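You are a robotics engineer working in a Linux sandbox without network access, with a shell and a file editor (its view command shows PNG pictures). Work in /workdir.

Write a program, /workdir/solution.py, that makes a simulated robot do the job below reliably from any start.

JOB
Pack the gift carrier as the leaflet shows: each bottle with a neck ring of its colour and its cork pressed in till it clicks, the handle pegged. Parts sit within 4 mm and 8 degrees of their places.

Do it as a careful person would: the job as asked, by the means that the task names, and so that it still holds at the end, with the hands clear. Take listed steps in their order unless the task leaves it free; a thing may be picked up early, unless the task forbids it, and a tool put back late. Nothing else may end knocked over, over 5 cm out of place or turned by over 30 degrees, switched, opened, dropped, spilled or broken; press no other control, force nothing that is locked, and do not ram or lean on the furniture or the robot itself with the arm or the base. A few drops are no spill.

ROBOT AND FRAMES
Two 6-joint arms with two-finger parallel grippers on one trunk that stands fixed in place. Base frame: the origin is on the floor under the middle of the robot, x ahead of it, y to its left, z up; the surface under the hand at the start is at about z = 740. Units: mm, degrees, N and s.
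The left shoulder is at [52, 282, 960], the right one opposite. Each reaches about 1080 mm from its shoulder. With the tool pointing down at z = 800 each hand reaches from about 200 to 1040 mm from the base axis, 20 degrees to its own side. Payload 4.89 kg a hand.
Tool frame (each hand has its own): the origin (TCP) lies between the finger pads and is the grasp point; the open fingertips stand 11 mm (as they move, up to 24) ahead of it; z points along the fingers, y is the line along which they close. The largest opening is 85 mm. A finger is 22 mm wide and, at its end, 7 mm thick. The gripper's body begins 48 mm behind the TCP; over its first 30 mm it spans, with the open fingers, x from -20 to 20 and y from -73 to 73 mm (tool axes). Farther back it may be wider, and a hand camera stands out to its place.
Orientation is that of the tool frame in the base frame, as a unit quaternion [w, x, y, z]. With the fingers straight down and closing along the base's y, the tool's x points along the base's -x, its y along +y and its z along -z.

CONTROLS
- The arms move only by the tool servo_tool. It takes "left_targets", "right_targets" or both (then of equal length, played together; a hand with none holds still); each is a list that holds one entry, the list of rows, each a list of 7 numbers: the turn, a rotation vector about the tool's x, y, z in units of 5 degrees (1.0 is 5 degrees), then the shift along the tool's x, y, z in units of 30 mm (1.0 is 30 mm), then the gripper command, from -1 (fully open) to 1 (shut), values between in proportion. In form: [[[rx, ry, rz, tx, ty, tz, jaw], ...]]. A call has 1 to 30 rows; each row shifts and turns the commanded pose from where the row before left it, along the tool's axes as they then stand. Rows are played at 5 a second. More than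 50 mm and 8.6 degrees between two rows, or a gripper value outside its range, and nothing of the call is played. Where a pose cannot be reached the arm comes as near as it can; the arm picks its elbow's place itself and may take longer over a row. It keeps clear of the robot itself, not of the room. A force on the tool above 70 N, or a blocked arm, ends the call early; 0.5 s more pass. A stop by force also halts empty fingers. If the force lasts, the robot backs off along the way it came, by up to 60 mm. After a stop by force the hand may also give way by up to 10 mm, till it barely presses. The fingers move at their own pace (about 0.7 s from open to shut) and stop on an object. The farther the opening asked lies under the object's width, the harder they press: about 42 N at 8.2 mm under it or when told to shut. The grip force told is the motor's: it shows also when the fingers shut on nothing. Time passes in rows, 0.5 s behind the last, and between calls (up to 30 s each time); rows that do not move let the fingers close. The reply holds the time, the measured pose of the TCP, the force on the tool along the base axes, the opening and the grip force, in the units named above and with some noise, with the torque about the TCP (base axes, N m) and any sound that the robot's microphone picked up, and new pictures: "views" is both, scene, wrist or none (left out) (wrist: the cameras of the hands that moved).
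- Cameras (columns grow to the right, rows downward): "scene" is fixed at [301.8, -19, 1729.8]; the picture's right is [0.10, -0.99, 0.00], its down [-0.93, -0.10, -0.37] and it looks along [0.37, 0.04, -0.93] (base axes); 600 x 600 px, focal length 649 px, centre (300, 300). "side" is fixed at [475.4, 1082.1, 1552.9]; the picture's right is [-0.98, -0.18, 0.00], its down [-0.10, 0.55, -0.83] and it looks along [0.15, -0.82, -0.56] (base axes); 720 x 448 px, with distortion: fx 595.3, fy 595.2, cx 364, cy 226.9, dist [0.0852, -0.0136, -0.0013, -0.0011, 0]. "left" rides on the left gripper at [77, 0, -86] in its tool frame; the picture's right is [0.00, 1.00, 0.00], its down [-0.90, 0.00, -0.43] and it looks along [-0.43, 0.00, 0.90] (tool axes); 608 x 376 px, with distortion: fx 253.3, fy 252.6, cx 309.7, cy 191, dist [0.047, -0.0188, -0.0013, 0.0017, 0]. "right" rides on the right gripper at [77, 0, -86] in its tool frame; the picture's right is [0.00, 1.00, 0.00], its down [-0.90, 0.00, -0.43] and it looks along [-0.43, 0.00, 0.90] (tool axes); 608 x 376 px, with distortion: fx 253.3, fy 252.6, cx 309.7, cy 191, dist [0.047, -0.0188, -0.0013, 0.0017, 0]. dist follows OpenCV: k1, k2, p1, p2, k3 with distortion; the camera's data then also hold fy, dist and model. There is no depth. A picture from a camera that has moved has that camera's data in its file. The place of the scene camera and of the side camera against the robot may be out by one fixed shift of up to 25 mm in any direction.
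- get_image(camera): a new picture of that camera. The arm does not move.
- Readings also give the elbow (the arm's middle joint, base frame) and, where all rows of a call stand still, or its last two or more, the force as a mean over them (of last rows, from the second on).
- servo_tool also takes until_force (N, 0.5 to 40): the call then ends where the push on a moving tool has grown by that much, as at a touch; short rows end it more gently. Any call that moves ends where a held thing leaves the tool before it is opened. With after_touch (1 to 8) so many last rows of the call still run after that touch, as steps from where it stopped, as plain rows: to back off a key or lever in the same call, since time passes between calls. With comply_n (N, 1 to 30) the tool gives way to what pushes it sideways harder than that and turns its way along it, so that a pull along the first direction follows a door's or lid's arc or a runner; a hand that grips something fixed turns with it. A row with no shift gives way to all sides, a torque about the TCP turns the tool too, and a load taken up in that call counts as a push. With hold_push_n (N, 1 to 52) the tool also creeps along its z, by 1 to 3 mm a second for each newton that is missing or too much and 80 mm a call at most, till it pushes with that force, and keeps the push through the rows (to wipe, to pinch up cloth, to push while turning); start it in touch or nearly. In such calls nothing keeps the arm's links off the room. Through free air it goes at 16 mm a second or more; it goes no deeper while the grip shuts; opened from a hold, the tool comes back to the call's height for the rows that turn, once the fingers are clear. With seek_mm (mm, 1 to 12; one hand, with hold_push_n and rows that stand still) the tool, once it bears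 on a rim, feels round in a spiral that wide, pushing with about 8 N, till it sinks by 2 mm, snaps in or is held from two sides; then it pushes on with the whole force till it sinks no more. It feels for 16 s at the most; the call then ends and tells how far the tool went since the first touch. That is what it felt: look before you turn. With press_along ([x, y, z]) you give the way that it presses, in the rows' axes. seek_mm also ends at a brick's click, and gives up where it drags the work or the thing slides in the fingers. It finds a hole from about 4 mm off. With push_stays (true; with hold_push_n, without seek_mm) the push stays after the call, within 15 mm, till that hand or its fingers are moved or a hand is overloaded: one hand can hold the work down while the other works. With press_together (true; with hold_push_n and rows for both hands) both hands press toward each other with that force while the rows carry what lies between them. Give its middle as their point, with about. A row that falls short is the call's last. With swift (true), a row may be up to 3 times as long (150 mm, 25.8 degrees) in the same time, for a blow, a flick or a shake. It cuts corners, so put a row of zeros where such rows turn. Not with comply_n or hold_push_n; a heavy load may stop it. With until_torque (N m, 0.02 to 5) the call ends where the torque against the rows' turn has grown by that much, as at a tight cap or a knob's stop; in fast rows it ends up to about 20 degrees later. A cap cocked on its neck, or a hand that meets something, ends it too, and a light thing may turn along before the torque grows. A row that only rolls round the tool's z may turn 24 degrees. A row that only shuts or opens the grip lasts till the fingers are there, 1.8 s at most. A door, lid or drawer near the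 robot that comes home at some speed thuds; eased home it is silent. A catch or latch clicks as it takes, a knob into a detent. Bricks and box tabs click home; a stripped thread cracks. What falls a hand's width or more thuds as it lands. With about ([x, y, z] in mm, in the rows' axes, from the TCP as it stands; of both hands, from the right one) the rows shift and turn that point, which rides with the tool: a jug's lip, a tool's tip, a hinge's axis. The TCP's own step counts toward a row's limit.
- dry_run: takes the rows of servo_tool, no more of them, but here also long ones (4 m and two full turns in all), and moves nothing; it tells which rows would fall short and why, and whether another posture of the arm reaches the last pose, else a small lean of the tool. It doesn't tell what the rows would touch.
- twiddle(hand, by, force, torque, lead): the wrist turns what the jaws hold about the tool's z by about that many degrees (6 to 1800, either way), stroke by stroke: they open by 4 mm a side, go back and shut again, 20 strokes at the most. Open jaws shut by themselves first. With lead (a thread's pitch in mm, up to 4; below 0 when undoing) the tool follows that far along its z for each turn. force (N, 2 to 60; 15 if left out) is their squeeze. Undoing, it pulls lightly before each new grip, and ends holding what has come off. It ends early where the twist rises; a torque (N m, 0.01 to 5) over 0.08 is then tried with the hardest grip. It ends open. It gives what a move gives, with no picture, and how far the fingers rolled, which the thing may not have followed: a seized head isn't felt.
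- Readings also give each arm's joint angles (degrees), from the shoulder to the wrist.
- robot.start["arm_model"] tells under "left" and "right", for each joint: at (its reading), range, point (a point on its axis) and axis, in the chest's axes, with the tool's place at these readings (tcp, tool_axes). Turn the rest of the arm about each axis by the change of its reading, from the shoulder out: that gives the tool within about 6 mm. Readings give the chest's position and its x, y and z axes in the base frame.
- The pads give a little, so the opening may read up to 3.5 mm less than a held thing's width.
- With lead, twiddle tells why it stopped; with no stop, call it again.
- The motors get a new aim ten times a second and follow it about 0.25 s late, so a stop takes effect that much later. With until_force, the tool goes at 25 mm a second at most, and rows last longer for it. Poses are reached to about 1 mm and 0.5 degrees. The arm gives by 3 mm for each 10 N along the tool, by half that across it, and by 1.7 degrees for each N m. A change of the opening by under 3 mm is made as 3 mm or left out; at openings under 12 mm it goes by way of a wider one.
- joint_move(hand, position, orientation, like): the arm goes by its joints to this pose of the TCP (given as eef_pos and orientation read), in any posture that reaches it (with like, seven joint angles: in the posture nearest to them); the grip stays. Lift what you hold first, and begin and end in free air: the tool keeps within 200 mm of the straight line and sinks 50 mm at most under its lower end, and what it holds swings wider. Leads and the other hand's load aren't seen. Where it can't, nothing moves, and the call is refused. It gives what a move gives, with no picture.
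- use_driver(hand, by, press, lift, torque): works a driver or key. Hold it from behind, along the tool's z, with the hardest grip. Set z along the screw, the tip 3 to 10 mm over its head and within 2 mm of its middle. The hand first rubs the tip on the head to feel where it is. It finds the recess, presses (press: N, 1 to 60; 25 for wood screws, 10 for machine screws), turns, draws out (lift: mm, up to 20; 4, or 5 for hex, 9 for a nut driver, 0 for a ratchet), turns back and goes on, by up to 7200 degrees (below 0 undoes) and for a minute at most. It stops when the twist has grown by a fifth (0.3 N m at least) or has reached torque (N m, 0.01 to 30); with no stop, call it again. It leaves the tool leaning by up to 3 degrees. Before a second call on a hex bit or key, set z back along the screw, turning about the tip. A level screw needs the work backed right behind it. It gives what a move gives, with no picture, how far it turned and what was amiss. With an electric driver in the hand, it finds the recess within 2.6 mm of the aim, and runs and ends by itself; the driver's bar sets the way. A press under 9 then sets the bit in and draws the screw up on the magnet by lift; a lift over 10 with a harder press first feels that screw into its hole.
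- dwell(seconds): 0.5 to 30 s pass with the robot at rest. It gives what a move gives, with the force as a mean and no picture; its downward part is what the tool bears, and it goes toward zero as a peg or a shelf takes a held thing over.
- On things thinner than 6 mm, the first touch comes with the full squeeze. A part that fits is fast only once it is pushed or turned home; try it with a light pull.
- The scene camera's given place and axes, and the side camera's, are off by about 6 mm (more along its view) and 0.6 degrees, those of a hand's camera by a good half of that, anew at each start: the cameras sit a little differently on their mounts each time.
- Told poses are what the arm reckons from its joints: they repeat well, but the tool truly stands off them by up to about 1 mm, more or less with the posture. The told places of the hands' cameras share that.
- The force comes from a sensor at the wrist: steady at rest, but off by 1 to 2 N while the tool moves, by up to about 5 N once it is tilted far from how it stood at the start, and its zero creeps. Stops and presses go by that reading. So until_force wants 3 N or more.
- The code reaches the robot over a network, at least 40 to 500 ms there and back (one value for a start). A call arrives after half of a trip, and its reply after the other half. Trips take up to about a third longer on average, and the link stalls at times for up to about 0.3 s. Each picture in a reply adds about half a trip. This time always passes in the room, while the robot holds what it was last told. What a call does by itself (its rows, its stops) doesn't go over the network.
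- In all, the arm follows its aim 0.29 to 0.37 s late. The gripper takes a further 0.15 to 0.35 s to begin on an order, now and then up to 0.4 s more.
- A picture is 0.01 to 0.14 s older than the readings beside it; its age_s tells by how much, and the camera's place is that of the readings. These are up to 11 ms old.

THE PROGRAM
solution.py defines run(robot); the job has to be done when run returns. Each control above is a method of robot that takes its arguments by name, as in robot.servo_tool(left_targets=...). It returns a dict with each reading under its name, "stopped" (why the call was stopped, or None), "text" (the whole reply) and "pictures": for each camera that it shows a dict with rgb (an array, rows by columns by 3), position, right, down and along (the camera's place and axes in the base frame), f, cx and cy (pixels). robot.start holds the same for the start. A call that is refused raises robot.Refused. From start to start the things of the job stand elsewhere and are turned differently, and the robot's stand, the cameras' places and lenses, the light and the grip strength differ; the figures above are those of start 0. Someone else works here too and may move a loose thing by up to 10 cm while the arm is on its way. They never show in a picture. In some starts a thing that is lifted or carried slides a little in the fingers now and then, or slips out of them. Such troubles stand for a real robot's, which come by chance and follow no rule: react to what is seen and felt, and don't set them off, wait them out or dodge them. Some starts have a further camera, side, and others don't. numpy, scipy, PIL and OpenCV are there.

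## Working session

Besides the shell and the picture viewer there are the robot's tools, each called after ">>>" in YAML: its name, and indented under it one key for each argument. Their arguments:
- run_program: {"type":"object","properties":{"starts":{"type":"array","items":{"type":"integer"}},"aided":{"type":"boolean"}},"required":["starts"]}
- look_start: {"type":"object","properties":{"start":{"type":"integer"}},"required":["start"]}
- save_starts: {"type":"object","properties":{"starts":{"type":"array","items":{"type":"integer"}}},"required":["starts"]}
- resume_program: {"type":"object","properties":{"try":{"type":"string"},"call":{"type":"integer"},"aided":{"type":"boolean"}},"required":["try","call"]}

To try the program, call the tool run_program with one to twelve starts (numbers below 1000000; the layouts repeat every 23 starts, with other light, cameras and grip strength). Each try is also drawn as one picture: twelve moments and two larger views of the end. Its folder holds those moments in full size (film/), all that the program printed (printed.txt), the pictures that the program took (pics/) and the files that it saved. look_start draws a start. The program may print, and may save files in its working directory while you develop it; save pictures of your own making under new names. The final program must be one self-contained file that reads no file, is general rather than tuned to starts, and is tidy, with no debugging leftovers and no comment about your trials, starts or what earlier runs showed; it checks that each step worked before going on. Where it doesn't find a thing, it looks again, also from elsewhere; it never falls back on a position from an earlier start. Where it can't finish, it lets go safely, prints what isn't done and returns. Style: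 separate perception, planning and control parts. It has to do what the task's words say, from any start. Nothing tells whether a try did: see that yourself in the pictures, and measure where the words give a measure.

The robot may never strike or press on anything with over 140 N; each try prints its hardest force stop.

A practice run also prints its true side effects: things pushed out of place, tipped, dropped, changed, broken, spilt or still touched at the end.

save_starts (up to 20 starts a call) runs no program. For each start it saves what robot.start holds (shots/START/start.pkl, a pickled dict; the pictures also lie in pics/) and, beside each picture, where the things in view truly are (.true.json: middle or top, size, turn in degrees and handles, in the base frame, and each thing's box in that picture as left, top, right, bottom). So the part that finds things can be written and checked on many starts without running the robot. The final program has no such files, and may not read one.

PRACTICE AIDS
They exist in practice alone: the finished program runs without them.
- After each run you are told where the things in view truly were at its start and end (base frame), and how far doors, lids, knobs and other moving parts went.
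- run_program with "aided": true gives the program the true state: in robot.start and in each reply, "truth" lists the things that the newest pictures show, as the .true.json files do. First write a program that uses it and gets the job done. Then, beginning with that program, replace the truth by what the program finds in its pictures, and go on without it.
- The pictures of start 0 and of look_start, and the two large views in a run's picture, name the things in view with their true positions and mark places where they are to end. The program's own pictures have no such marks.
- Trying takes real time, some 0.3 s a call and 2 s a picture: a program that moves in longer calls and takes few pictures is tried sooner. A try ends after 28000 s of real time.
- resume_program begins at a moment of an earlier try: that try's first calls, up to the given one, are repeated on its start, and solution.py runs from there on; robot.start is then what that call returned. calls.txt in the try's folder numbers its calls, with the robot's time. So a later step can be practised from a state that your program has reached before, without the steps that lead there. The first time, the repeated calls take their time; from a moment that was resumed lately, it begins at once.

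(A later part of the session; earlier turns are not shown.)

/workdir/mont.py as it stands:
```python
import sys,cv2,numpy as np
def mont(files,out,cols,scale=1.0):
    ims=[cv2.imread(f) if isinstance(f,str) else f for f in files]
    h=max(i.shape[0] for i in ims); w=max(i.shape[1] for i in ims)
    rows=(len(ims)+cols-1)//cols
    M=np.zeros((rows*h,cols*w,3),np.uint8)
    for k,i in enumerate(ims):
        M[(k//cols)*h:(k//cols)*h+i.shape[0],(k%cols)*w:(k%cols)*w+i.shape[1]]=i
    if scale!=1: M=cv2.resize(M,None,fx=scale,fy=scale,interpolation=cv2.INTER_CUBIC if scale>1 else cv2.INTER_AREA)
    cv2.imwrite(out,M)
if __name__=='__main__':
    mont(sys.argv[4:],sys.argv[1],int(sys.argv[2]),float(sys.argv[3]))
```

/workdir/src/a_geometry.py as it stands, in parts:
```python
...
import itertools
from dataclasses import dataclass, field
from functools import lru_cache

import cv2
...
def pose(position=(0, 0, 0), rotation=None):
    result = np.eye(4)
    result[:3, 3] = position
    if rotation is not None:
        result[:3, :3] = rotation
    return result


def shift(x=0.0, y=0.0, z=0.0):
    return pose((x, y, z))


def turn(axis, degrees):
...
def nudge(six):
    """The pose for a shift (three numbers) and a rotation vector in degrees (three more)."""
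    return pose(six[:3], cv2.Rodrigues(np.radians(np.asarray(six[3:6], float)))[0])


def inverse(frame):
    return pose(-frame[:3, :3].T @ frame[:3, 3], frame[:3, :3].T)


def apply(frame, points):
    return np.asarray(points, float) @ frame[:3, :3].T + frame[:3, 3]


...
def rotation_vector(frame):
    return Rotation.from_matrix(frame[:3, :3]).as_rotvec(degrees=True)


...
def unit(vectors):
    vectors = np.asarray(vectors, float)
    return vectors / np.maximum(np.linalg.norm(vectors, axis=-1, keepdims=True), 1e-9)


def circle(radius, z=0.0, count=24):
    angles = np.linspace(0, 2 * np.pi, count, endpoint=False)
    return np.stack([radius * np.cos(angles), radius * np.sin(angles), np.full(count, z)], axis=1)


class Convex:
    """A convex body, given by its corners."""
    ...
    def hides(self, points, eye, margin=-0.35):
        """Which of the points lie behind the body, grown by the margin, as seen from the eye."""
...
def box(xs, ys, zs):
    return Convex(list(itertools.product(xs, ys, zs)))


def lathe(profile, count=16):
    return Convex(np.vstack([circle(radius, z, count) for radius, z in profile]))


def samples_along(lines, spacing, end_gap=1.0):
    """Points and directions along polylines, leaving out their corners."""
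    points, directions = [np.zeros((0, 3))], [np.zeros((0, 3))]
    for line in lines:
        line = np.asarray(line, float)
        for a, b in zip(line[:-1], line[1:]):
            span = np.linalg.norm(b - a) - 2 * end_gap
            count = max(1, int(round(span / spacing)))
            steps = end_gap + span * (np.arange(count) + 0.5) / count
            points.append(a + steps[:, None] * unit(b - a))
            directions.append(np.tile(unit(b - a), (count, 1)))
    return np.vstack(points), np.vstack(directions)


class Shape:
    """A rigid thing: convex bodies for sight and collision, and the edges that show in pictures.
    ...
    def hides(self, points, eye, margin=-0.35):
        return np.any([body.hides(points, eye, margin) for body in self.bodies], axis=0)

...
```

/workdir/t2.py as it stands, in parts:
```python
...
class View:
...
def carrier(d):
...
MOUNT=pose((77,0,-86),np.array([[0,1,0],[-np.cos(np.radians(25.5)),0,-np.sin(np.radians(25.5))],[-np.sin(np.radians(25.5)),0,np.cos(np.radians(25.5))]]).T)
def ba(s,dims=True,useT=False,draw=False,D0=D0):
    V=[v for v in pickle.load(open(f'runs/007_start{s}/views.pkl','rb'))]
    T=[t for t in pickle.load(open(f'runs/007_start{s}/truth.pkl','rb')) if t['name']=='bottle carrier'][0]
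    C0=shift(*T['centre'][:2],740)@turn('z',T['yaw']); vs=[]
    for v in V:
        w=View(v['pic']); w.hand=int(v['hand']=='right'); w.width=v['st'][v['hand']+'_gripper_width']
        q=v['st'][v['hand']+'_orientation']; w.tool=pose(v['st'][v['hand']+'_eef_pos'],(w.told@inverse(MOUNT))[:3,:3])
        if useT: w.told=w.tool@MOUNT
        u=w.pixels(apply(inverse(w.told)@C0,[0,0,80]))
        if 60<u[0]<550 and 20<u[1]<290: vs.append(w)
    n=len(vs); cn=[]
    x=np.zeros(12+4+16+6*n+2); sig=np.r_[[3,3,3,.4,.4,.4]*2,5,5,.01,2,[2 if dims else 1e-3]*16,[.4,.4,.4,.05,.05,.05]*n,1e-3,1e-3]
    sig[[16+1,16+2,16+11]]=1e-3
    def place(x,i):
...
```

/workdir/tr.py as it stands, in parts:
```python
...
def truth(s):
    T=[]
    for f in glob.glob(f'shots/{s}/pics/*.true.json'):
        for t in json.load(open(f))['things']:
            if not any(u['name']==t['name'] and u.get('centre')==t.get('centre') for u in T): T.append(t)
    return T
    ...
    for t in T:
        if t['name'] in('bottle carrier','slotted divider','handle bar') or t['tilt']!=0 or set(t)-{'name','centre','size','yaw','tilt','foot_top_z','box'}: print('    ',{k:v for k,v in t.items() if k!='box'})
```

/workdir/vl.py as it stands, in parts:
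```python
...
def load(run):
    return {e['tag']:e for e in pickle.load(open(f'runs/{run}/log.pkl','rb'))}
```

View /workdir/v/a.png

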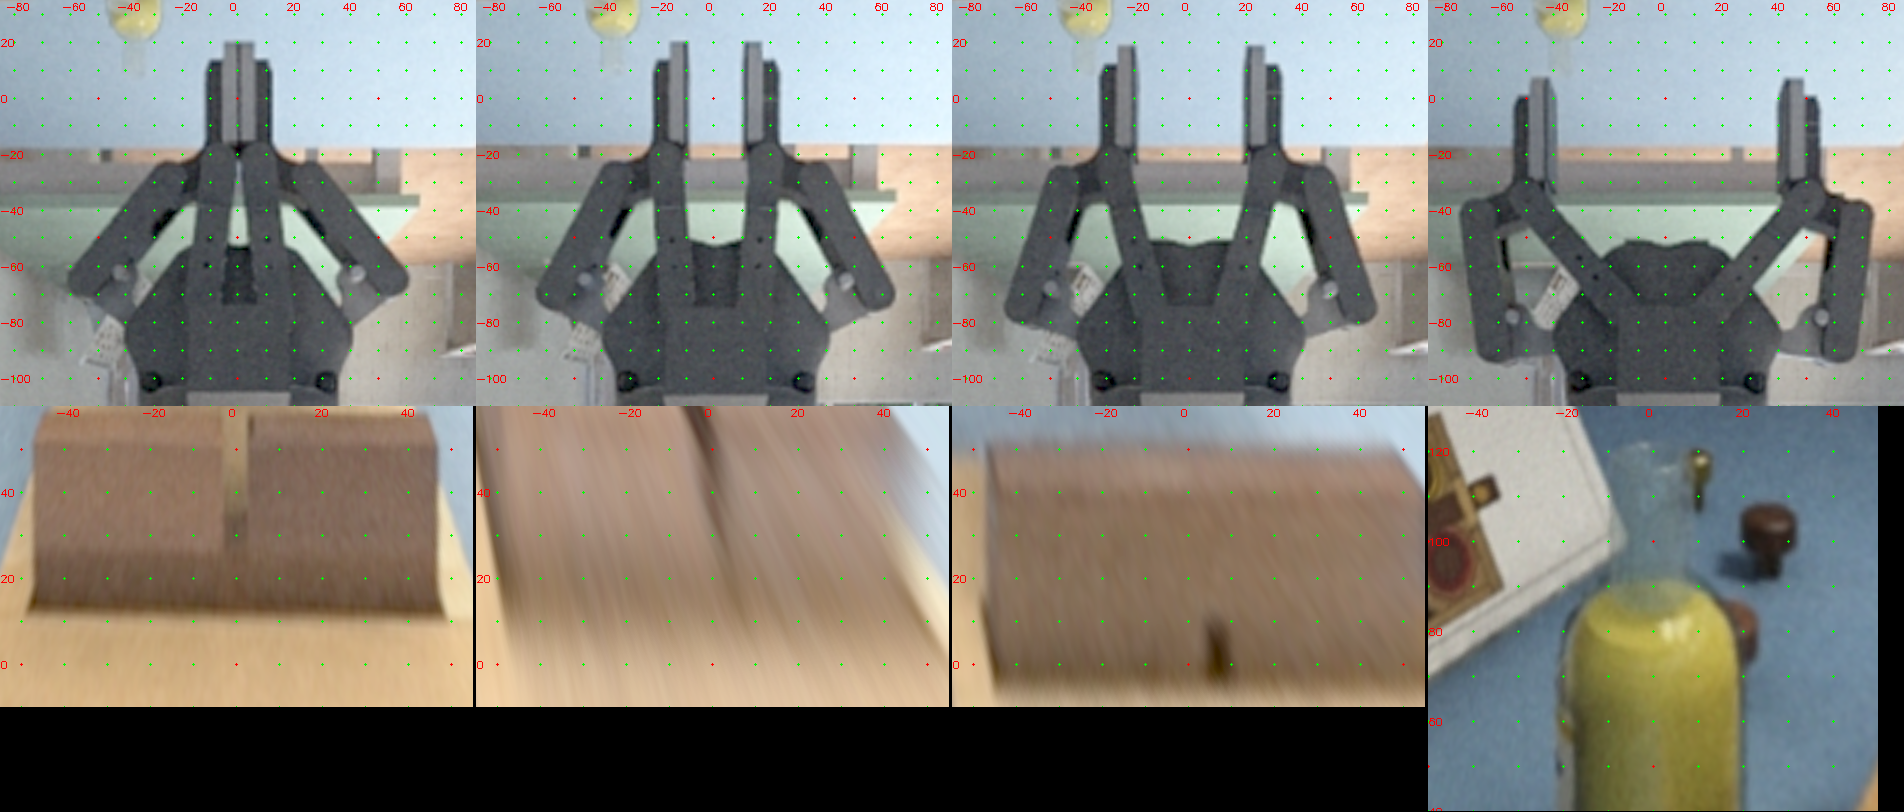

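```bash
cd /workdir && python3 - <<'E'
from t2 import *
for s in range(0,40,3):
    d=pickle.load(open(f'shots/{s}/start.pkl','rb'))
    for h in('left','right'):
        p=d['pictures'][h]; m=d['arm_model'][h]
        T=pose(d[h+'_eef_pos'],np.array(d['chest axes']).T@np.array(m['tool_axes']).T)
        M=inverse(T)@View(p).told
        if h=='left': print(s,p['model'],p['rgb'].shape,p['f'],p['cx'],p['cy'],np.array(p['dist'])[:2],M[:3,3],rotation_vector(inverse(MOUNT)@M),end=' | ')
        else: print(p['f'],M[:3,3],rotation_vector(inverse(MOUNT)@M))
E
```

```text
0 radial (376, 608, 3) 253.3 309.7 191.0 [ 0.05 -0.02] [ 76.47   0.12 -84.71] [ 0.1  -0.04 -0.01] | 253.3 [ 76.3    0.04 -86.2 ] [ 0.1  -0.05 -0.01]
3 radial (376, 608, 3) 253.3 309.7 191.0 [ 0.05 -0.02] [ 76.48   0.58 -84.53] [0.01 0.09 0.  ] | 253.3 [ 76.73   0.49 -86.36] [0.   0.07 0.  ]
6 radial (376, 608, 3) 253.3 309.7 191.0 [ 0.05 -0.02] [ 76.58  -0.11 -84.22] [-0.01 -0.01 -0.02] | 253.3 [ 74.73   0.03 -84.76] [-0.03 -0.   -0.01]
9 radial (376, 608, 3) 253.3 309.7 191.0 [ 0.05 -0.02] [ 76.72  -0.39 -84.48] [-0.01 -0.05 -0.03] | 253.3 [ 76.49  -0.74 -86.58] [-0.01 -0.07 -0.  ]
12 radial (376, 608, 3) 253.3 309.7 191.0 [ 0.05 -0.02] [ 76.63  -0.19 -84.48] [0.03 0.03 0.07] | 253.3 [ 76.76  -0.66 -86.54] [0.   0.03 0.06]
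15 radial (376, 608, 3) 253.3 309.7 191.0 [ 0.05 -0.02] [ 77.39   0.02 -85.01] [-0.06  0.01  0.02] | 253.3 [ 77.59  -0.31 -86.11] [-0.07  0.01  0.05]
18 radial (376, 608, 3) 253.3 309.7 191.0 [ 0.05 -0.02] [ 77.36   0.16 -84.14] [0.02 0.04 0.01] | 253.3 [ 77.53   0.12 -86.48] [ 0.03  0.05 -0.01]
21 radial (376, 608, 3) 253.3 309.7 191.0 [ 0.05 -0.02] [ 77.05   0.32 -84.35] [ 0.03 -0.09  0.02] | 253.3 [ 77.51   0.27 -86.98] [ 0.02 -0.08  0.03]
24 radial (376, 608, 3) 253.3 309.7 191.0 [ 0.05 -0.02] [ 76.99  -0.58 -84.21] [-0.01 -0.03 -0.07] | 253.3 [ 77.21  -0.87 -86.59] [-0.03 -0.04 -0.08]
27 radial (376, 608, 3) 253.3 309.7 191.0 [ 0.05 -0.02] [ 76.76  -0.1  -85.05] [-0.   -0.05 -0.03] | 253.3 [ 77.3    0.04 -86.5 ] [ 0.   -0.03 -0.03]
30 radial (376, 608, 3) 253.3 309.7 191.0 [ 0.05 -0.02] [ 77.18   0.06 -84.52] [ 0.07 -0.    0.05] | 253.3 [ 77.3   -0.13 -86.69] [0.06 0.01 0.06]
33 radial (376, 608, 3) 253.3 309.7 191.0 [ 0.05 -0.02] [ 77.32  -0.08 -84.38] [ 0.07 -0.11 -0.01] | 253.3 [ 77.6    0.03 -86.59] [ 0.06 -0.12  0.  ]
36 radial (376, 608, 3) 253.3 309.7 191.0 [ 0.05 -0.02] [ 76.89  -0.47 -84.61] [ 0.04 -0.01  0.05] | 253.3 [ 76.84  -0.27 -86.65] [ 0.04 -0.01  0.03]
39 radial (376, 608, 3) 253.3 309.7 191.0 [ 0.05 -0.02] [ 77.35  -0.43 -84.35] [ 0.03 -0.06 -0.01] | 253.3 [ 77.21  -0.42 -86.39] [ 0.03 -0.05 -0.03]
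```

```bash
cd /workdir && cat > src/b_parts.py <<'E'


# ======================================================================================
# Part models
# ======================================================================================

TABLE = 740.0
DOWN = pose(rotation=np.diag([-1.0, 1.0, -1.0]))
PAD_LENGTH, PAD_HALF_WIDTH, PAD_THICKNESS = 37.5, 11.0, 6.6
CARRIER_FLOOR, CELL, RACK_TOP, BOARD_TOP = 8.0, 25.25, 18.0, 20.0
SIDES = (-1, 1)


@dataclass(eq=False)
class Kind:
    """A kind of thing. Its origin is the middle of its underside, as it sits in the finished carrier.

    rests are the ways in which it can stand on the table. The fingers close along its y axis, onto the
    points (x, z) of contact, which lie width apart.
    """
    name: str
    shape: Shape
    colours: tuple
    rests: tuple = (np.eye(4),)
    is_round: bool = False
    width: float = 0.0
    contact: np.ndarray = None

    def symmetries(self):
        return np.array([turn("z", yaw) for yaw in range(0, 360, 15 if self.is_round else 180)])

    def yaws(self, rest, step):
        """The headings at which it looks different when it rests like this."""
        if self.is_round and abs(rest[2, 2]) > 0.9:
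            return [0.0]
        return np.arange(0.0, 360.0 if self.is_round or self is LEAFLET else 180.0, step)


def rectangle(half_x, half_y, z):
    return [(i * half_x, j * half_y, z) for i, j in ((1, 1), (-1, 1), (-1, -1), (1, -1), (1, 1))]


def hole(x, y, z, radius):
    points = circle(radius, z, 10) + (x, y, 0)
    return np.vstack([points, points[:1]])


def grid(xs, zs):
    return np.array(list(itertools.product(xs, zs)), float)


def carrier_shape():
    """The handle runs along x, through the slots in the ears of the two gables."""
    half = [(55, 0), (55, 56), (18, 112), (18, 165), (15, 172), (8, 176)]
    outline = half + [(-y, z) for y, z in reversed(half)]
    bodies, lines = [box((-48, 48), (-48, 48), (0, CARRIER_FLOOR))], []
    for side in SIDES:
        faces = (48 * side, 58 * side)
        bodies += [Convex([(x, k * y, z) for x in faces for k in SIDES for y, z in part])
                   for part in (half[:3], half[3:])]
        bodies += [box(faces, (-18, 18), (110, 152.2)), box((-49, 49), (48 * side, 55 * side), (0, 49.7))]
        bodies += [box(faces, (8.5 * k, 18 * k), (150, 166)) for k in SIDES]
        lines += [[(faces[0], y, z) for y, z in outline[1:-1]], [(faces[1], y, z) for y, z in outline]]
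        lines += [[(x, y, z) for y, z in ((-8.5, 152.2), (8.5, 152.2), (8.5, 165), (-8.5, 165), (-8.5, 152.2))]
                  for x in faces]
        lines += [[(-48, y * side, 49.7), (48, y * side, 49.7)] for y in (48, 55)]
    return Shape(bodies, lines)


def divider_shape(slot_up):
    mouth, closed = (52, 0) if slot_up else (0, 52)
    outline = [(-2.8, 26), (-2.8, mouth), (-47.5, mouth), (-47.5, closed),
               (47.5, closed), (47.5, mouth), (2.8, mouth), (2.8, 26), (-2.8, 26)]
    bodies = [box((2.8 * side, 47.5 * side), (-2.5, 2.5), (0, 52)) for side in SIDES]
    lines = [[(x, 2.5 * side, z) for x, z in outline] for side in SIDES]
    lines += [[(x, -2.5, z), (x, 2.5, z)] for x, z in outline[1:7]]
    return Shape(bodies + [box((-4, 4), (-2.5, 2.5), (26, closed))], lines, spacing=2.0)


def bar_shape():
    corners = [(x * i, y * j, 6 + z * k) for x, y, z in ((73, 8, 6), (81, 6.5, 4.5))
               for i in SIDES for j in SIDES for k in SIDES]
    lines = [[(-73, 8 * j, 6 + 6 * k), (73, 8 * j, 6 + 6 * k)] for j in SIDES for k in SIDES]
    lines += [[(81 * i, 6.5 * j, 6 + 4.5 * k) for j, k in ((1, 1), (-1, 1), (-1, -1), (1, -1), (1, 1))]
              for i in SIDES]
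    return Shape([Convex(corners)], lines + [hole(66 * i, 0, 12, 3.5) for i in SIDES], spacing=2.0)


def ring_shape():
    rims = [circle(radius, z, 16) for radius in (10.5, 16) for z in (0, 12)]
    bodies = [Convex([rim[j] for rim in rims for j in (i - 1, i)]) for i in range(16)]
    return Shape(bodies, rims=[(16, 0), (16, 12), (10.5, 0), (10.5, 12)], flanks=[(16, 1, 11)], spacing=2.0)


def stopper_shape(shank, tip, neck, head, top):
    """A head of that radius between the heights neck and top, on a shank that tapers to its tip."""
    bodies = [lathe([(tip, 0), (shank, 4), (shank, neck + 1)]), lathe([(head, neck), (head, top)])]
    return Shape(bodies, rims=[(head, neck), (head, top), (tip, 0)],
                 flanks=[(head, neck + 1, top - 1), (shank, 4, neck - 1)], spacing=1.5)


def stopper_rests(head, top):
    return np.eye(4), shift(-top / 2, 0, head) @ turn("y", 90), shift(z=top) @ turn("y", 180)


def bottle_shape():
    body = lathe([(21, 0), (21, 78), (17, 88), (9, 96)])
    return Shape([body, lathe([(9, 94), (9, 120)])], rims=[(9, 120), (6, 120)], flanks=[(19, 8, 76)], spacing=2.0)


def slab_shape(half_x, half_y, top, marks=()):
    lines = [rectangle(half_x, half_y, z) for z in (0, top)]
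    return Shape([box((-half_x, half_x), (-half_y, half_y), (0, top))], lines + list(marks))


def leaflet_shape():
    """A sheet that leans back along x, on a prop."""
    face = [(152, -211, 263), (0, -211, 3), (0, 211, 3), (152, 211, 263)]
    return Shape([Convex(face + [(150, 211 * side, 0) for side in SIDES])], [face], spacing=8.0)


CORK_HOLES = [(x, -22.5) for x in (-75, -25, 25, 75)]
PEG_HOLES = [(x, 25.5) for x in (-25, 25)]
BOARD_MARKS = [hole(x, y, BOARD_TOP, 6.5) for x, y in CORK_HOLES] + [hole(x, y, BOARD_TOP, 3.7) for x, y in PEG_HOLES]
DIVIDER_CONTACT = grid(np.arange(-47, 48, 2), np.arange(1, 52, 2))

LEAFLET = Kind("leaflet", leaflet_shape(), ("paper",))
CARRIER = Kind("carrier", carrier_shape(), ("light wood",))
BOARD = Kind("board", slab_shape(99, 45, BOARD_TOP, BOARD_MARKS), ("light wood",))
RACK = Kind("rack", slab_shape(58.5, 38, RACK_TOP), ("wood",))
LOWER_DIVIDER = Kind("slot-up divider", divider_shape(True), ("dark wood",), width=5, contact=DIVIDER_CONTACT)
UPPER_DIVIDER = Kind("slot-down divider", divider_shape(False), ("dark wood",), width=5, contact=DIVIDER_CONTACT)
BOTTLE = Kind("bottle", bottle_shape(), ("red", "yellow"), is_round=True, width=18,
              contact=grid([0], np.arange(99.5, 120)))
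RING = Kind("ring", ring_shape(), ("red", "yellow"), is_round=True, width=32, contact=grid([0], np.arange(0.5, 12)))
CORK = Kind("cork", stopper_shape(5.8, 4.5, 14, 12, 26), ("dark wood",), stopper_rests(12, 26), is_round=True,
            width=24, contact=grid([0], np.arange(14.5, 26)))
BAR = Kind("handle bar", bar_shape(), ("dark wood",), width=16,
           contact=grid(np.arange(-72.5, 73), np.arange(0.5, 12)))
PEG = Kind("peg", stopper_shape(3, 2, 16, 7, 27.5), ("brass",), stopper_rests(7, 27.5), is_round=True,
           width=14, contact=grid([0], np.arange(16.5, 27.5)))
RACK_SEATS = [shift(0, 22 * side, 6) for side in SIDES]


def finger_tip(width):
    """How far the fingertips stand ahead of the TCP at this opening."""
    return np.sqrt(57.5 ** 2 - (width / 2 - 5.7) ** 2) - 33.0


@lru_cache(maxsize=None)
def gripper_shape(width):
    """The fingers with their links and the palm, in the tool frame; the lines are the edges of the pads."""
    tip, inner, outer = finger_tip(width), width / 2, width / 2 + PAD_THICKNESS
    heel, front = tip - PAD_LENGTH, PAD_HALF_WIDTH
    elbow = np.array([62 + 0.15 * width, -61 - 0.27 * width])
    plates = [(front, [(inner, tip), (outer, tip), (inner, heel), (outer, heel)]),
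              (9, [(outer, tip - 5), (inner + 12.5, tip - 7), (inner + 12.5, heel - 4), (outer, heel - 4)]),
              (19.5, [(inner, heel), (inner + 13, heel), (4, -75), (22, -85)]),
              (14, [(inner + 12, heel), (inner + 30, heel - 4), elbow, elbow - (2, 10), (40, -95), (25, -70)])]
    bodies = [Convex([(k * x, side * y, z) for k in SIDES for y, z in outline])
              for x, outline in plates for side in SIDES]
    bodies.append(Convex([(k * 20, side * y, z) for k in SIDES for side in SIDES
                          for y, z in ((18, -48), (42, -80), (42, -104))]))
    lines = [[(front, inner + 1.5, tip - 3), (front, inner + 1.5, heel + 1.5)],
             [(front, outer, tip - 1), (front, outer, heel + 1.5)],
             [(front, inner + 1.5, heel), (front, outer, heel)],
             [(8, inner, tip + 0.1), (-8, inner, tip + 0.1)],
             [(-front, inner + 0.1, tip - 4), (-front, inner + 0.1, heel + 1.5)]]
    return Shape(bodies, [np.array(line) * (1, side, 1) for line in lines for side in SIDES], spacing=1.0)


HAND_FITTINGS = [box((-57, -30), (-17, 17), (-121, -83)), box((63, 102), (-15, 15), (-118, -83)),
                 Convex([(x, 14 * side, z) for side in SIDES for x, z in ((36, -118), (36, -132), (72, -100), (78, -115))]),
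                 lathe([(38, -102), (38, -150)]), lathe([(48, -150), (48, -200)])]


@dataclass(eq=False)
class Thing:
    """A thing in the scene. Its seat is its pose on its holder (a thing or a hand), else in the base frame."""
    kind: Kind
    colour: str
    seat: np.ndarray
    holder: object = None

    @property
    def pose(self):
        return self.seat if self.holder is None else self.holder.pose @ self.seat

    @property
    def middle(self):
        return apply(self.pose, self.kind.shape.middle)

    def put(self, frame, holder=None):
        self.holder = holder
        self.seat = frame if holder is None else inverse(holder.pose) @ frame

    def __str__(self):
        return f"{self.colour} {self.kind.name}" if len(self.kind.colours) > 1 else self.kind.name
E
python3 - <<'E'
import re
p='/workdir/src/a_geometry.py'; s=open(p).read()
s=s.replace("from dataclasses import dataclass, field\n","from dataclasses import dataclass\n").replace("from functools import lru_cache\n","from functools import cached_property, lru_cache\n")
s=s.replace("""            span = np.linalg.norm(b - a) - 2 * end_gap
            count = max(1, int(round(span / spacing)))
            steps = end_gap + span * (np.arange(count) + 0.5) / count
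""","""            span = np.linalg.norm(b - a) - 2 * end_gap
            count = max(1, int(round(span / spacing)))
            steps = end_gap + span * (np.arange(count) + 0.5) / count
""")
open(p,'w').write(s)
E
cat > src/c_perception.py <<'E'


# ======================================================================================
# Perception
# ======================================================================================

CAMERA_MOUNT = shift(77, 0, -86) @ turn("y", -25.5) @ turn("z", 90)

# Least warmth (log red over blue, against the table's) and range of hue (0 yellow to 1 red).
COLOURS = {"yellow": (0.5, -0.3, 0.34), "brass": (0.5, 0.05, 0.48), "light wood": (0.5, 0.27, 0.56),
           "dark wood": (0.36, 0.42, 0.76), "wood": (0.4, 0.27, 0.76), "red": (0.28, 0.72, 1.8),
           "paper": (0.17, -0.2, 1.0)}

# How far a pose may be off before it is fitted: shifts along and turns about x, y and z.
ON_TABLE = (8, 8, 0.3, 0.05, 0.05, 8)
SEATED = (4, 4, 3, 2, 2, 3)
IN_FINGERS = (4, 0.3, 4, 0.3, 4, 0.3)


class Camera:
    """A hand camera: its lens, and its true place on the tool as far as it is known."""

    def __init__(self, picture):
        self.mount = CAMERA_MOUNT
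        self.focal = np.array([picture["f"], picture.get("fy", picture["f"])], float)
        self.centre = np.array([picture["cx"], picture["cy"]], float) - 0.5
        self.size = picture["rgb"].shape[1::-1]
        matrix = np.array([[self.focal[0], 0, self.centre[0]], [0, self.focal[1], self.centre[1]], [0, 0, 1]])
        distortion = np.array(picture.get("dist", np.zeros(5)), float)
        self.maps = cv2.initUndistortRectifyMap(matrix, distortion, None, matrix, self.size, cv2.CV_32FC1)
        self.outside = np.any([(m < 1) | (m > size - 2) for m, size in zip(self.maps, self.size)], axis=0)

    def pixels(self, points):
        return points[..., :2] / np.maximum(points[..., 2:], 1.0) * self.focal + self.centre

    def silhouette(self, bodies, frame):
        """The pixels that these bodies cover when they have this pose in the camera's frame."""
        mask = np.zeros(self.size[::-1], np.uint8)
        for body in bodies:
            corners = apply(frame, body.corners)
            front, back = corners[corners[:, 2] > 15], corners[corners[:, 2] <= 15]
            if len(front):
                way = back[None] - front[:, None]
                cuts = front[:, None] + way * (15 - front[:, None, 2:]) / way[..., 2:]
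                outline = np.round(4 * self.pixels(np.vstack([front, cuts.reshape(-1, 3)]))).astype(np.int32)
                cv2.fillConvexPoly(mask, cv2.convexHull(outline), 1, shift=2)
        return mask > 0


def grown(mask, pixels):
    disc = cv2.getStructuringElement(cv2.MORPH_ELLIPSE, (2 * pixels + 1, 2 * pixels + 1))
    return cv2.dilate(mask.astype(np.uint8), disc) > 0


class View:
    """One picture of a hand camera, freed of distortion, with the tool's pose and opening."""

    def __init__(self, camera, rgb, tool, width):
        self.camera, self.tool, self.gripper = camera, tool, gripper_shape(round(min(width, 86.0), 1))
        straight = cv2.remap(rgb.astype(np.float32), *camera.maps, cv2.INTER_CUBIC, borderMode=cv2.BORDER_REPLICATE)
        self.image = cv2.GaussianBlur(straight, (0, 0), 0.7).clip(0)

    @property
    def pose(self):
        return self.tool @ self.camera.mount

    def project(self, points):
        return self.camera.pixels(apply(inverse(self.pose), points))

    def silhouette(self, things):
        masks = [self.camera.silhouette(thing.kind.shape.bodies, inverse(self.pose) @ thing.pose) for thing in things]
        return np.any(masks, axis=0) if masks else np.zeros_like(self.camera.outside)

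    @cached_property
    def blind(self):
        fingers = self.camera.silhouette(self.gripper.bodies, inverse(self.camera.mount))
        return grown(fingers, 4) | self.camera.outside

    def free(self, things):
        """The pixels that neither the fingers nor these things take up."""
        return ~(self.blind | grown(self.silhouette(things), 2))

    @cached_property
    def tones(self):
        """Warmth, hue and brightness of each pixel, measured against the table, which is the coolest large thing."""
        logs = np.log(self.image + 8)
        warmth = logs[..., 0] - logs[..., 2]
        table = ~self.blind & (warmth < np.percentile(warmth[~self.blind], 10) + 0.2)
        logs = logs - np.median(logs[table], axis=0)
        warmth = logs[..., 0] - logs[..., 2]
        return warmth, (logs[..., 0] - logs[..., 1]) / np.maximum(warmth, 0.1), logs[..., 1]

    def evidence(self, colour):
        """Per pixel: 1 where it has this colour, -1 where it is bare table, a little below 0 elsewhere."""
        warmth, hue, brightness = self.tones
        least, low, high = COLOURS[colour]
        match = np.clip((warmth - least) / 0.16 + 0.5, 0, 1) * (hue > low) * (hue < high)
        if colour == "paper":
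            match = match * (brightness > -0.5) * (warmth < 0.75)
        bare = np.clip((0.28 - warmth) / 0.12, 0, 1)
        return (match - (1 - match) * (0.3 + 0.7 * bare)).astype(np.float32)

    def edges(self, thing, others):
        """The edge points of the thing, and their directions, that nothing hides; in the base frame."""
        frame, eye = thing.pose, self.pose[:3, 3]
        points, directions = thing.kind.shape.edges(apply(inverse(frame), eye))
        points, directions = apply(frame, points), directions @ frame[:3, :3].T
        pixels = self.project(points)
        seen = np.all((pixels > 6) & (pixels < np.array(self.camera.size) - 7), axis=1)
        sight = unit(thing.middle - eye)
        blockers = [(self.gripper, self.tool, 1.0)]
        for other in others:
            aside = np.linalg.norm(np.cross(other.middle - eye, sight))
            if other is not thing and aside < other.kind.shape.radius + thing.kind.shape.radius:
                blockers.append((other.kind.shape, other.pose, -0.35))
        for shape, place, margin in blockers:
            local = inverse(place)
            seen[seen] = ~shape.hides(apply(local, points[seen]), apply(local, eye), margin)
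        return points[seen], directions[seen]

    def match(self, points, directions, reach):
        """For edge points in the camera's frame: the nearest edge in the picture, its normal and its weight."""
        start = self.camera.pixels(points)
        along = self.camera.pixels(points + 0.5 * directions) - start
        long_enough, along = np.linalg.norm(along, axis=1) > 0.04, unit(along)
        normals = along[:, ::-1] * (-1, 1)
        steps = np.arange(-reach - 1, reach + 1.01, 0.25)
        profile = 0
        for beside in (-1, 0, 1):
            spots = ((start + beside * along)[:, None] + steps[:, None] * normals[:, None]).astype(np.float32)
            profile = profile + cv2.remap(self.image, spots, None, cv2.INTER_CUBIC, borderMode=cv2.BORDER_REPLICATE) / 3
        slope = np.linalg.norm(profile[:, 4:] - profile[:, :-4], axis=2)
        before, here, after, steps = slope[:, :-4], slope[:, 2:-2], slope[:, 4:], steps[4:-4]
        peaks = here * ((here >= slope[:, 1:-3]) & (here > slope[:, 3:-1]) & (here > 4))
        best = np.arange(len(points)), np.argmax(np.sqrt(peaks) * np.exp(-0.5 * (steps / reach) ** 2), axis=1)
        bend = np.minimum(before[best] - 2 * here[best] + after[best], -1e-6)
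        offsets = steps[best[1]] + np.clip(0.25 * (before[best] - after[best]) / bend, -0.3, 0.3)
        return start + offsets[:, None] * normals, normals, np.minimum(peaks[best] / 16, 1) * long_enough


# ---- Fitting models to the edges in pictures ----

@dataclass
class Sighting:
    """Edge points seen in a view. place(values) is their frame in the camera's; it depends on these unknowns."""
    view: View
    points: np.ndarray
    directions: np.ndarray
    place: object
    unknowns: list

    def match(self, values, reach):
        frame = self.place(values)
        self.targets, self.normals, self.weights = self.view.match(
            apply(frame, self.points), self.directions @ frame[:3, :3].T, reach)

    def errors(self, values):
        return ((self.view.camera.pixels(apply(self.place(values), self.points)) - self.targets) * self.normals).sum(1)


def support(sightings, values):
    """How well the edge points lie on edges of the pictures, from 0 to 1."""
    shares = [np.zeros(3)]
    for sighting in sightings:
        sighting.match(values, 2.0)
        shares.append(sighting.weights * np.exp(-(sighting.errors(values) / 0.8) ** 2))
    return float(np.concatenate(shares).mean())


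def adjust(sightings, sigmas, reaches, start=None):
    """Robust least squares over the unknowns; the edges are sought anew within each of the reaches (pixels)."""
    sigmas = np.asarray(sigmas, float)
    values = np.zeros(len(sigmas)) if start is None else np.array(start, float)
    for reach in reaches:
        slopes = []
        for sighting in sightings:
            sighting.match(values, reach)
            errors = sighting.errors(values)
            trials = values + 0.01 * np.eye(len(values))[sighting.unknowns]
            slopes.append(np.stack([(sighting.errors(trial) - errors) / 0.01 for trial in trials], axis=1))
        for _ in range(3):
            normal, gradient = np.diag(sigmas ** -2), values / sigmas ** 2
            for sighting, slope in zip(sightings, slopes):
                errors = sighting.errors(values)
                weights = sighting.weights / (1 + (3 * errors / reach) ** 2) ** 2
                normal[np.ix_(sighting.unknowns, sighting.unknowns)] += slope.T @ (slope * weights[:, None])
                gradient[sighting.unknowns] += slope.T @ (weights * errors)
            values = values - np.linalg.solve(normal, gradient)
    return values


def fit(group, views, others, sigmas, reaches=(3, 2, 1.5), axes=None, starts=(None,)):
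    """Moves the first thing of a group, which holds the others, onto its edges. Returns the support."""
    thing = group[0]
    pivot = pose(thing.middle) if axes is None else axes
    sightings = []
    for view, member in itertools.product(views, group):
        points, directions = view.edges(member, others + group)
        if len(points) >= 4:
            sightings.append(Sighting(view, apply(inverse(pivot), points), directions @ pivot[:3, :3],
                                      lambda values, seen=inverse(view.pose) @ pivot: seen @ nudge(values), list(range(6))))
    results = [adjust(sightings, sigmas, reaches, start) for start in starts]
    supports = [support(sightings, values) for values in results]
    thing.put(pivot @ nudge(results[int(np.argmax(supports))]) @ inverse(pivot) @ thing.pose, thing.holder)
    return max(supports)


def finger_sighting(view, first):
    """The edges of the pads, for the six unknowns of the camera's mount from this one on."""
    shape, mount = view.gripper, view.camera.mount
    return Sighting(view, shape.points, shape.directions,
                    lambda values: inverse(mount @ nudge(values[first:first + 6])), list(range(first, first + 6)))


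def seat_camera(views):
    """Finds roughly where a camera sits on its tool, from the fingers in its pictures."""
    sightings = [finger_sighting(view, 0) for view in views]
    starts = [(x, y, z, 0, 0, 0) for x in (-3, 0, 3) for y in (-3, 0, 3) for z in (-6, -2, 2, 6)]
    results = [adjust(sightings, (4, 4, 6, 0.01, 0.01, 0.01), (5, 3, 2), start) for start in starts]
    camera = views[0].camera
    camera.mount = camera.mount @ nudge(max(results, key=lambda values: support(sightings, values)))


def calibrate(views, marks, things):
    """Refines the cameras' mounts and the poses of the marks, which are things on the table, all together."""
    cameras = list(dict.fromkeys(view.camera for view in views))
    sigmas = [1.5, 1.5, 1.5, 0.5, 0.5, 0.5] * len(cameras) + list(ON_TABLE) * len(marks)
    sightings = []
    for view in views:
        own, jitter = 6 * cameras.index(view.camera), len(sigmas)
        sigmas += [0.4, 0.4, 0.4, 0.04, 0.04, 0.04]
        sightings.append(finger_sighting(view, own))
        for index, mark in enumerate(marks, len(cameras)):
            points, directions = view.edges(mark, things)
            blocks = [slice(first, first + 6) for first in (own, jitter, 6 * index)]

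            def place(values, eye=view.pose, middle=pose(mark.middle), blocks=blocks):
                return inverse(eye @ nudge(values[blocks[0]] + values[blocks[1]])) @ middle @ nudge(values[blocks[2]])

            if len(points) >= 20:
                unknowns = [i for block in blocks for i in range(block.start, block.stop)]
                sightings.append(Sighting(view, points - mark.middle, directions, place, unknowns))
    values = adjust(sightings, sigmas, (4, 3, 2, 1.5, 1.5)).reshape(-1, 6)
    for camera, change in zip(cameras, values):
        camera.mount = camera.mount @ nudge(change)
    for mark, change in zip(marks, values[len(cameras):]):
        mark.put(pose(mark.middle) @ nudge(change) @ pose(-mark.middle) @ mark.pose)


# ---- Finding things by colour and outline ----

def coloured_bodies(kind):
    """The bodies that show the kind's colour: glass and the shank of a cork do not."""
    return {BOTTLE: kind.shape.bodies[:1], CORK: kind.shape.bodies[1:]}.get(kind, kind.shape.bodies)


def cross_sections(group, cell):
    """Level cuts through a group that stands at the origin, as (height, picture with rows along y)."""
    placed = [(body, member.pose) for member in group for body in coloured_bodies(member.kind)]
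    corners = np.vstack([apply(frame, body.corners) for body, frame in placed])
    half = int(np.hypot(corners[:, 0], corners[:, 1]).max() / cell) + 6
    xs, ys = np.meshgrid(*[cell * np.arange(-half, half + 1)] * 2)
    low, high = corners[:, 2].min(), corners[:, 2].max()
    for share in (0.1, 0.9) if high - low < 15 else (0.05, 0.25, 0.55, 0.85):
        points = np.stack([xs, ys, np.full(xs.shape, low + share * (high - low))], axis=-1)
        distance = np.min([body.distance(apply(inverse(frame), points)) for body, frame in placed], axis=0)
        yield points[0, 0, 2], np.clip(0.5 - distance / cell, 0, 1).astype(np.float32)


def likely_poses(group, views, known, region, count):
    """The poses on the table at which the group's cross sections match the colours seen best."""
    thing, rest = group[0], group[0].pose
    radius = thing.kind.shape.radius
    cell = 2.0 if radius < 30 else 2.5 if radius < 150 else 6.0
    xs, ys = np.meshgrid(*[np.arange(low, high, cell) for low, high in region])
    maps = []
    for view in views:
        free = view.free(known).astype(np.float32)
        maps.append(np.dstack([view.evidence(thing.colour) * free, free]))
    layers = []
    for height, section in cross_sections(group, cell):
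        points = np.stack([xs, ys, np.full(xs.shape, TABLE + height)], axis=-1)
        fused = sum(cv2.remap(both, view.project(points).astype(np.float32), None, cv2.INTER_LINEAR)
                    for view, both in zip(views, maps))
        band = cv2.dilate(section, cv2.getStructuringElement(cv2.MORPH_ELLIPSE, (9, 9))) - section
        layers.append((fused[..., 0] / (fused[..., 1] + 0.3), section / section.sum() - 0.5 * band / band.sum()))
    best, best_yaw = np.full(xs.shape, -np.inf), np.zeros(xs.shape)
    for yaw in thing.kind.yaws(rest, np.clip(300 / radius, 4, 20)):
        score = 0
        for seen, kernel in layers:
            spin = cv2.getRotationMatrix2D(((len(kernel) - 1) / 2,) * 2, -yaw, 1)
            score = score + cv2.filter2D(seen, -1, cv2.warpAffine(kernel, spin, kernel.shape),
                                         borderType=cv2.BORDER_CONSTANT) / len(layers)
        best_yaw[score > best] = yaw
        best = np.maximum(best, score)
    peaks = (best == ndimage.maximum_filter(best, int(radius / cell) | 1)) & (best > 0.1)
    order = np.argsort(-best[peaks])[:count]
    return [shift(x, y, TABLE) @ turn("z", yaw) @ rest
            for x, y, yaw in zip(xs[peaks][order], ys[peaks][order], best_yaw[peaks][order])]


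def agreement(group, views, others):
    """How well the group's outline fits its colour in the pictures (0 to 1), and in how many it shows."""
    total, seen = 0.0, 0.0
    for view in views:
        inside = np.any([view.camera.silhouette(coloured_bodies(member.kind), inverse(view.pose) @ member.pose)
                         for member in group], axis=0)
        if inside.any():
            free = view.free([other for other in others if other not in group])
            band = grown(inside, 5) & ~grown(view.silhouette(group), 1) & free
            evidence = view.evidence(group[0].colour)
            share = (inside & free).sum() / inside.sum()
            if share > 0.2 and band.any():
                total += share * ((evidence[inside & free].mean() + 1) / 2 - evidence[band].clip(0).mean())
                seen += share
    return total / max(seen, 1e-6), seen
E
cat > lib.py <<'E'
import glob,pickle,sys,time,os
for _f in sorted(glob.glob('/workdir/src/[a-f]_*.py')): exec(compile(open(_f).read(),_f,'exec'))
from mont import mont
np.set_printoptions(precision=2,suppress=True,linewidth=200)
def mkviews(V):
    cams={}; out=[]
    for v in V:
        h=v['hand']; p=v['pic']
        if h not in cams: cams[h]=Camera(p)
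        R=Rotation.from_matrix(np.array([p['right'],p['down'],p['along']],float).T@CAMERA_MOUNT[:3,:3].T).as_matrix()
        w=View(cams[h],p['rgb'],pose(v['st'][h+'_eef_pos'],R),v['st'][h+'_gripper_width']); w.hand=h; w.tag=v['tag']; out.append(w)
    return out,cams
def draw(view,things,k=2,crop=None,gamma=1.0):
    im=cv2.resize((255*(view.image[...,::-1].clip(0,255)/255)**gamma).astype(np.uint8),None,fx=k,fy=k,interpolation=cv2.INTER_CUBIC)
    for t in things:
        for u in view.project(view.edges(t,things)[0]): 
            cv2.circle(im,tuple(np.round((u+.5)*k-.5).astype(int)),0 if k<3 else 1,(0,255,0),-1)
    if crop is not None:
        u=view.project(np.array(crop[0],float)); im=cv2.getRectSubPix(im,(int(crop[1]*k),int(crop[1]*k)),tuple(map(float,(u+.5)*k)))
    return im
E
python3 -c "
from lib import *
print(CAMERA_MOUNT, finger_tip(85.3), finger_tip(0))
for s in (0,2,3,4,5,7):
    vs,cams=mkviews(pickle.load(open(f'runs/007_start{s}/views.pkl','rb')))
    t=time.time()
    for h in cams:
        W=[v for v in vs if v.hand==h][:2]; seat_camera(W); print(s,h,(inverse(CAMERA_MOUNT)@cams[h].mount)[:3,3],support([finger_sighting(v,0) for v in W],np.zeros(6)),time.time()-t)
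"
```

```text
[[  0.    -0.9   -0.43  77.  ]
 [  1.     0.     0.     0.  ]
 [  0.    -0.43   0.9  -86.  ]
 [  0.     0.     0.     1.  ]] 11.056185717785425 24.216780755299403
0 left [-0.88  0.03  1.72] 0.8880666924185748 0.3779456615447998
0 right [-0.3   0.25  2.17] 0.9093116136836474 0.7525134086608887
2 left [ 1.05  0.96 -0.36] 0.936525084247987 0.37969040870666504
2 right [-2.    1.64 -0.49] 0.8913015020791782 0.7530617713928223
3 left [ 1.12 -1.53 -6.97] 0.9370176204467289 0.36510133743286133
3 right [ 4.11 -0.77 -3.99] 0.4613567299334376 0.7311005592346191
4 left [ 0.41  4.94 -1.32] 0.9126667855630456 0.35508155822753906
4 right [ 4.64  0.21 -0.27] 0.8088446812931405 0.7217450141906738
5 left [-2.21  1.12 -4.08] 0.9375263954270684 0.3712484836578369
5 right [-3.28  4.23  1.67] 0.8907157416890196 0.7495217323303223
7 left [ 0.65 -1.05  6.  ] 0.8393417584846617 0.3855628967285156
7 right [ 1.23  2.08 -0.07] 0.882784790815729 0.7679219245910645
```

```bash
cd /workdir && python3 - <<'E'
p='src/c_perception.py'; s=open(p).read()
s=s.replace("""    starts = [(x, y, z, 0, 0, 0) for x in (-3, 0, 3) for y in (-3, 0, 3) for z in (-6, -2, 2, 6)]
    results = [adjust(sightings, (4, 4, 6, 0.01, 0.01, 0.01), (5, 3, 2), start) for start in starts]
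""","""    starts = itertools.product(range(-8, 9, 2), range(-8, 9, 2), range(-12, 13, 4), [0], [0], [0])
    results = [adjust(sightings, (6, 6, 9, 0.01, 0.01, 0.01), (4, 2), start) for start in starts]
""")
s+='''

WORK_AREA = ((330, 1200), (-620, 660))
INVENTORY = [(LEAFLET, 1), (CARRIER, 1), (BOARD, 1), (RACK, 1), (BOTTLE, 2), (BAR, 1), (RING, 2), (CORK, 4), (PEG, 2)]
LEAST_AGREEMENT = 0.5


class Scene:
    """All the things that are known, and the means to find them and to keep their poses true."""

    def __init__(self):
        self.things = []

    def of(self, kind):
        return [thing for thing in self.things if thing.kind is kind]

    def group(self, thing):
        """The thing with what it holds."""
        return [thing] + [other for other in self.things if other.holder is thing]

    def candidates(self, group, views, known, region, count):
        """Fitted poses of the group's first thing with their merits, the best first."""
        thing, found = group[0], []
        for rest in thing.kind.rests:
            thing.put(rest)
            for frame in likely_poses(group, views, known, region, count):
                thing.put(frame)
                starts = (None, (0, 0, 0, 0, 0, 180)) if thing.kind is BOARD else (None,)
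                edges = fit(group, views, known, ON_TABLE, (5, 3, 2, 1.5), starts=starts)
                colour, seen = agreement(group, views, known)
                found.append((colour + 0.3 * edges, colour, seen, edges, thing.pose))
        return sorted(found, key=lambda entry: -entry[0])
'''
open(p,'w').write(s)
E
cat > t8.py <<'E'
from lib import *
def run(path):
    vs,cams=mkviews([v for v in pickle.load(open(path+'/views.pkl','rb')) if v['tag']=='survey'])
    T=pickle.load(open(path+'/truth.pkl','rb'))
    for h in cams: seat_camera([v for v in vs if v.hand==h][:2])
    sc=Scene()
    for kind,n in INVENTORY:
        for colour in kind.colours:
            t0=time.time(); th=Thing(kind,colour,np.eye(4)); g=[th]
            if kind is RACK: g+=[Thing(LOWER_DIVIDER,'dark wood',s,th) for s in RACK_SEATS]
            C=sc.candidates(g,vs,sc.things,WORK_AREA,n+1); acc=0; out=[]
            for m,col,seen,e,P in C:
                t=Thing(kind,colour,P)
                if any(np.linalg.norm(t.middle-o.middle)<20 for o in sc.of(kind)): tag='dup'
                elif acc<n: 
                    acc+=1; sc.things.append(t); tag='OK'
                    if kind is RACK: sc.things+=[Thing(LOWER_DIVIDER,'dark wood',s,t) for s in RACK_SEATS]
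                    d=min(T,key=lambda u:np.linalg.norm(np.array(u['centre'][:2])-t.middle[:2])); d=t.middle[:2]-d['centre'][:2]
                    tag+=str(d.round(1)) if np.linalg.norm(d)<15 else str(t.middle.round())
                else: tag='no'
                if tag!='dup' or col>.7: out.append(f'{tag} {col:.2f}/{e:.2f}/{seen:.0f}'+('' if P[2,2]>.9 else ' L' if P[2,2]>-.5 else ' U'))
            print(f'{str(th):14s}{time.time()-t0:4.1f}s',' | '.join(out[:n+3]))
        if kind is BOARD:
            t0=time.time(); calibrate(vs,sc.of(CARRIER)+sc.of(BOARD),sc.things); print('   cal',round(time.time()-t0,1),[np.r_[(inverse(CAMERA_MOUNT)@c.mount)[:3,3],rotation_vector(inverse(CAMERA_MOUNT)@c.mount)] for c in cams.values()])
    return vs,sc
if __name__=='__main__':
    for s in sys.argv[1:]:
        vs,sc=run(f'runs/007_start{s}')
    mont([draw(vs[i],sc.things,1.6) for i in (1,3,4,7)],'v/a.png',2)
E
python3 t8.py 4 0
```

```text
leaflet        0.9s OK[1117.   90.  871.] 0.50/0.07/1
carrier        1.6s OK[ 3.  -1.4] 0.89/0.35/7 | no 0.29/0.13/7
board          1.7s OK[ 827. -221.  750.] 0.93/0.34/6 | no 0.58/0.16/3
   cal 0.3 [array([ 0.72,  4.57, -1.32, -0.24, -0.21, -0.13]), array([ 3.53,  0.69, -0.51,  0.29,  0.33, -0.45])]
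rack           2.2s OK[773. 222. 749.] 0.94/0.53/7 | no 0.39/0.03/3
red bottle     0.5s OK[-0.   0.1] 0.56/0.29/4 | OK[0.4 0.3] 0.53/0.29/8 | no 0.26/0.08/7
yellow bottle  0.5s OK[-0.3 -0.2] 0.74/0.29/2 | OK[-0.2  0.4] 0.59/0.24/2
handle bar     0.8s OK[0.8 0.6] 0.78/0.72/5 | no 0.39/0.40/4
red ring       0.5s OK[0.1 0. ] 0.94/0.63/6 | OK[0.2 0. ] 0.92/0.62/7 | no 0.00/0.30/0
yellow ring    0.5s OK[0.1 1.1] 0.86/0.60/6 | OK[-0.1  0.7] 0.85/0.57/6
cork           2.7s OK[ 0.7 -0.2] 0.82/0.63/5 | dup 0.81/0.32/5 L | OK[ 616. -164.  753.] 0.70/0.59/6 | dup 0.78/0.28/5 L | OK[ 837. -357.  752.] 0.77/0.32/5 L | OK[-0.3 -0.6] 0.67/0.51/5 | no 0.26/0.15/4
peg            2.2s OK[0.4 0.5] 0.63/0.56/7 | OK[-0.3  0.8] 0.57/0.53/5 | no 0.00/0.32/0 U | no 0.00/0.29/0
leaflet        0.9s OK[996. 148. 871.] 0.58/0.19/5
carrier        1.5s OK[ 0.8 -0.5] 0.93/0.65/8 | no 0.20/0.10/9
board          1.7s OK[642. -88. 751.] 0.96/0.49/7 | no 0.48/0.16/5
   cal 0.3 [array([-1.49,  0.44,  1.61,  0.25,  0.22, -0.17]), array([-0.25,  0.54,  2.06,  0.17, -0.02,  0.01])]
rack           2.0s OK[589. 284. 749.] 0.95/0.61/5 | no 0.43/0.12/2
red bottle     0.4s OK[0.  0.5] 0.53/0.42/6 | OK[-1.   6.8] 0.45/0.14/3 | no 0.00/0.19/0
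yellow bottle  0.4s OK[-0.4  0.7] 0.72/0.28/6 | OK[1.2 3.1] 0.69/0.24/5
handle bar     0.8s OK[0.6 0.2] 0.86/0.80/5 | no 0.50/0.35/3
red ring       0.4s OK[ 0.9 -0.3] 0.95/0.71/4 | OK[0.6 0.8] 0.95/0.69/6 | no 0.00/0.30/0
yellow ring    0.5s OK[-0.   0.5] 0.89/0.72/7 | OK[ 0.3 -0.2] 0.90/0.68/8
cork           2.5s OK[1.  0.6] 0.83/0.71/8 | OK[0.3 0.2] 0.79/0.70/3 | OK[532. -36. 753.] 0.78/0.67/4 U | dup 0.84/0.33/4 L | dup 0.84/0.31/4 L | OK[853. -62. 752.] 0.71/0.68/8 | dup 0.76/0.32/3 L
peg            2.2s OK[0.1 0. ] 0.71/0.66/4 | OK[0.4 0.4] 0.58/0.68/8 | no 0.00/0.26/0 U | no 0.00/0.20/0
```

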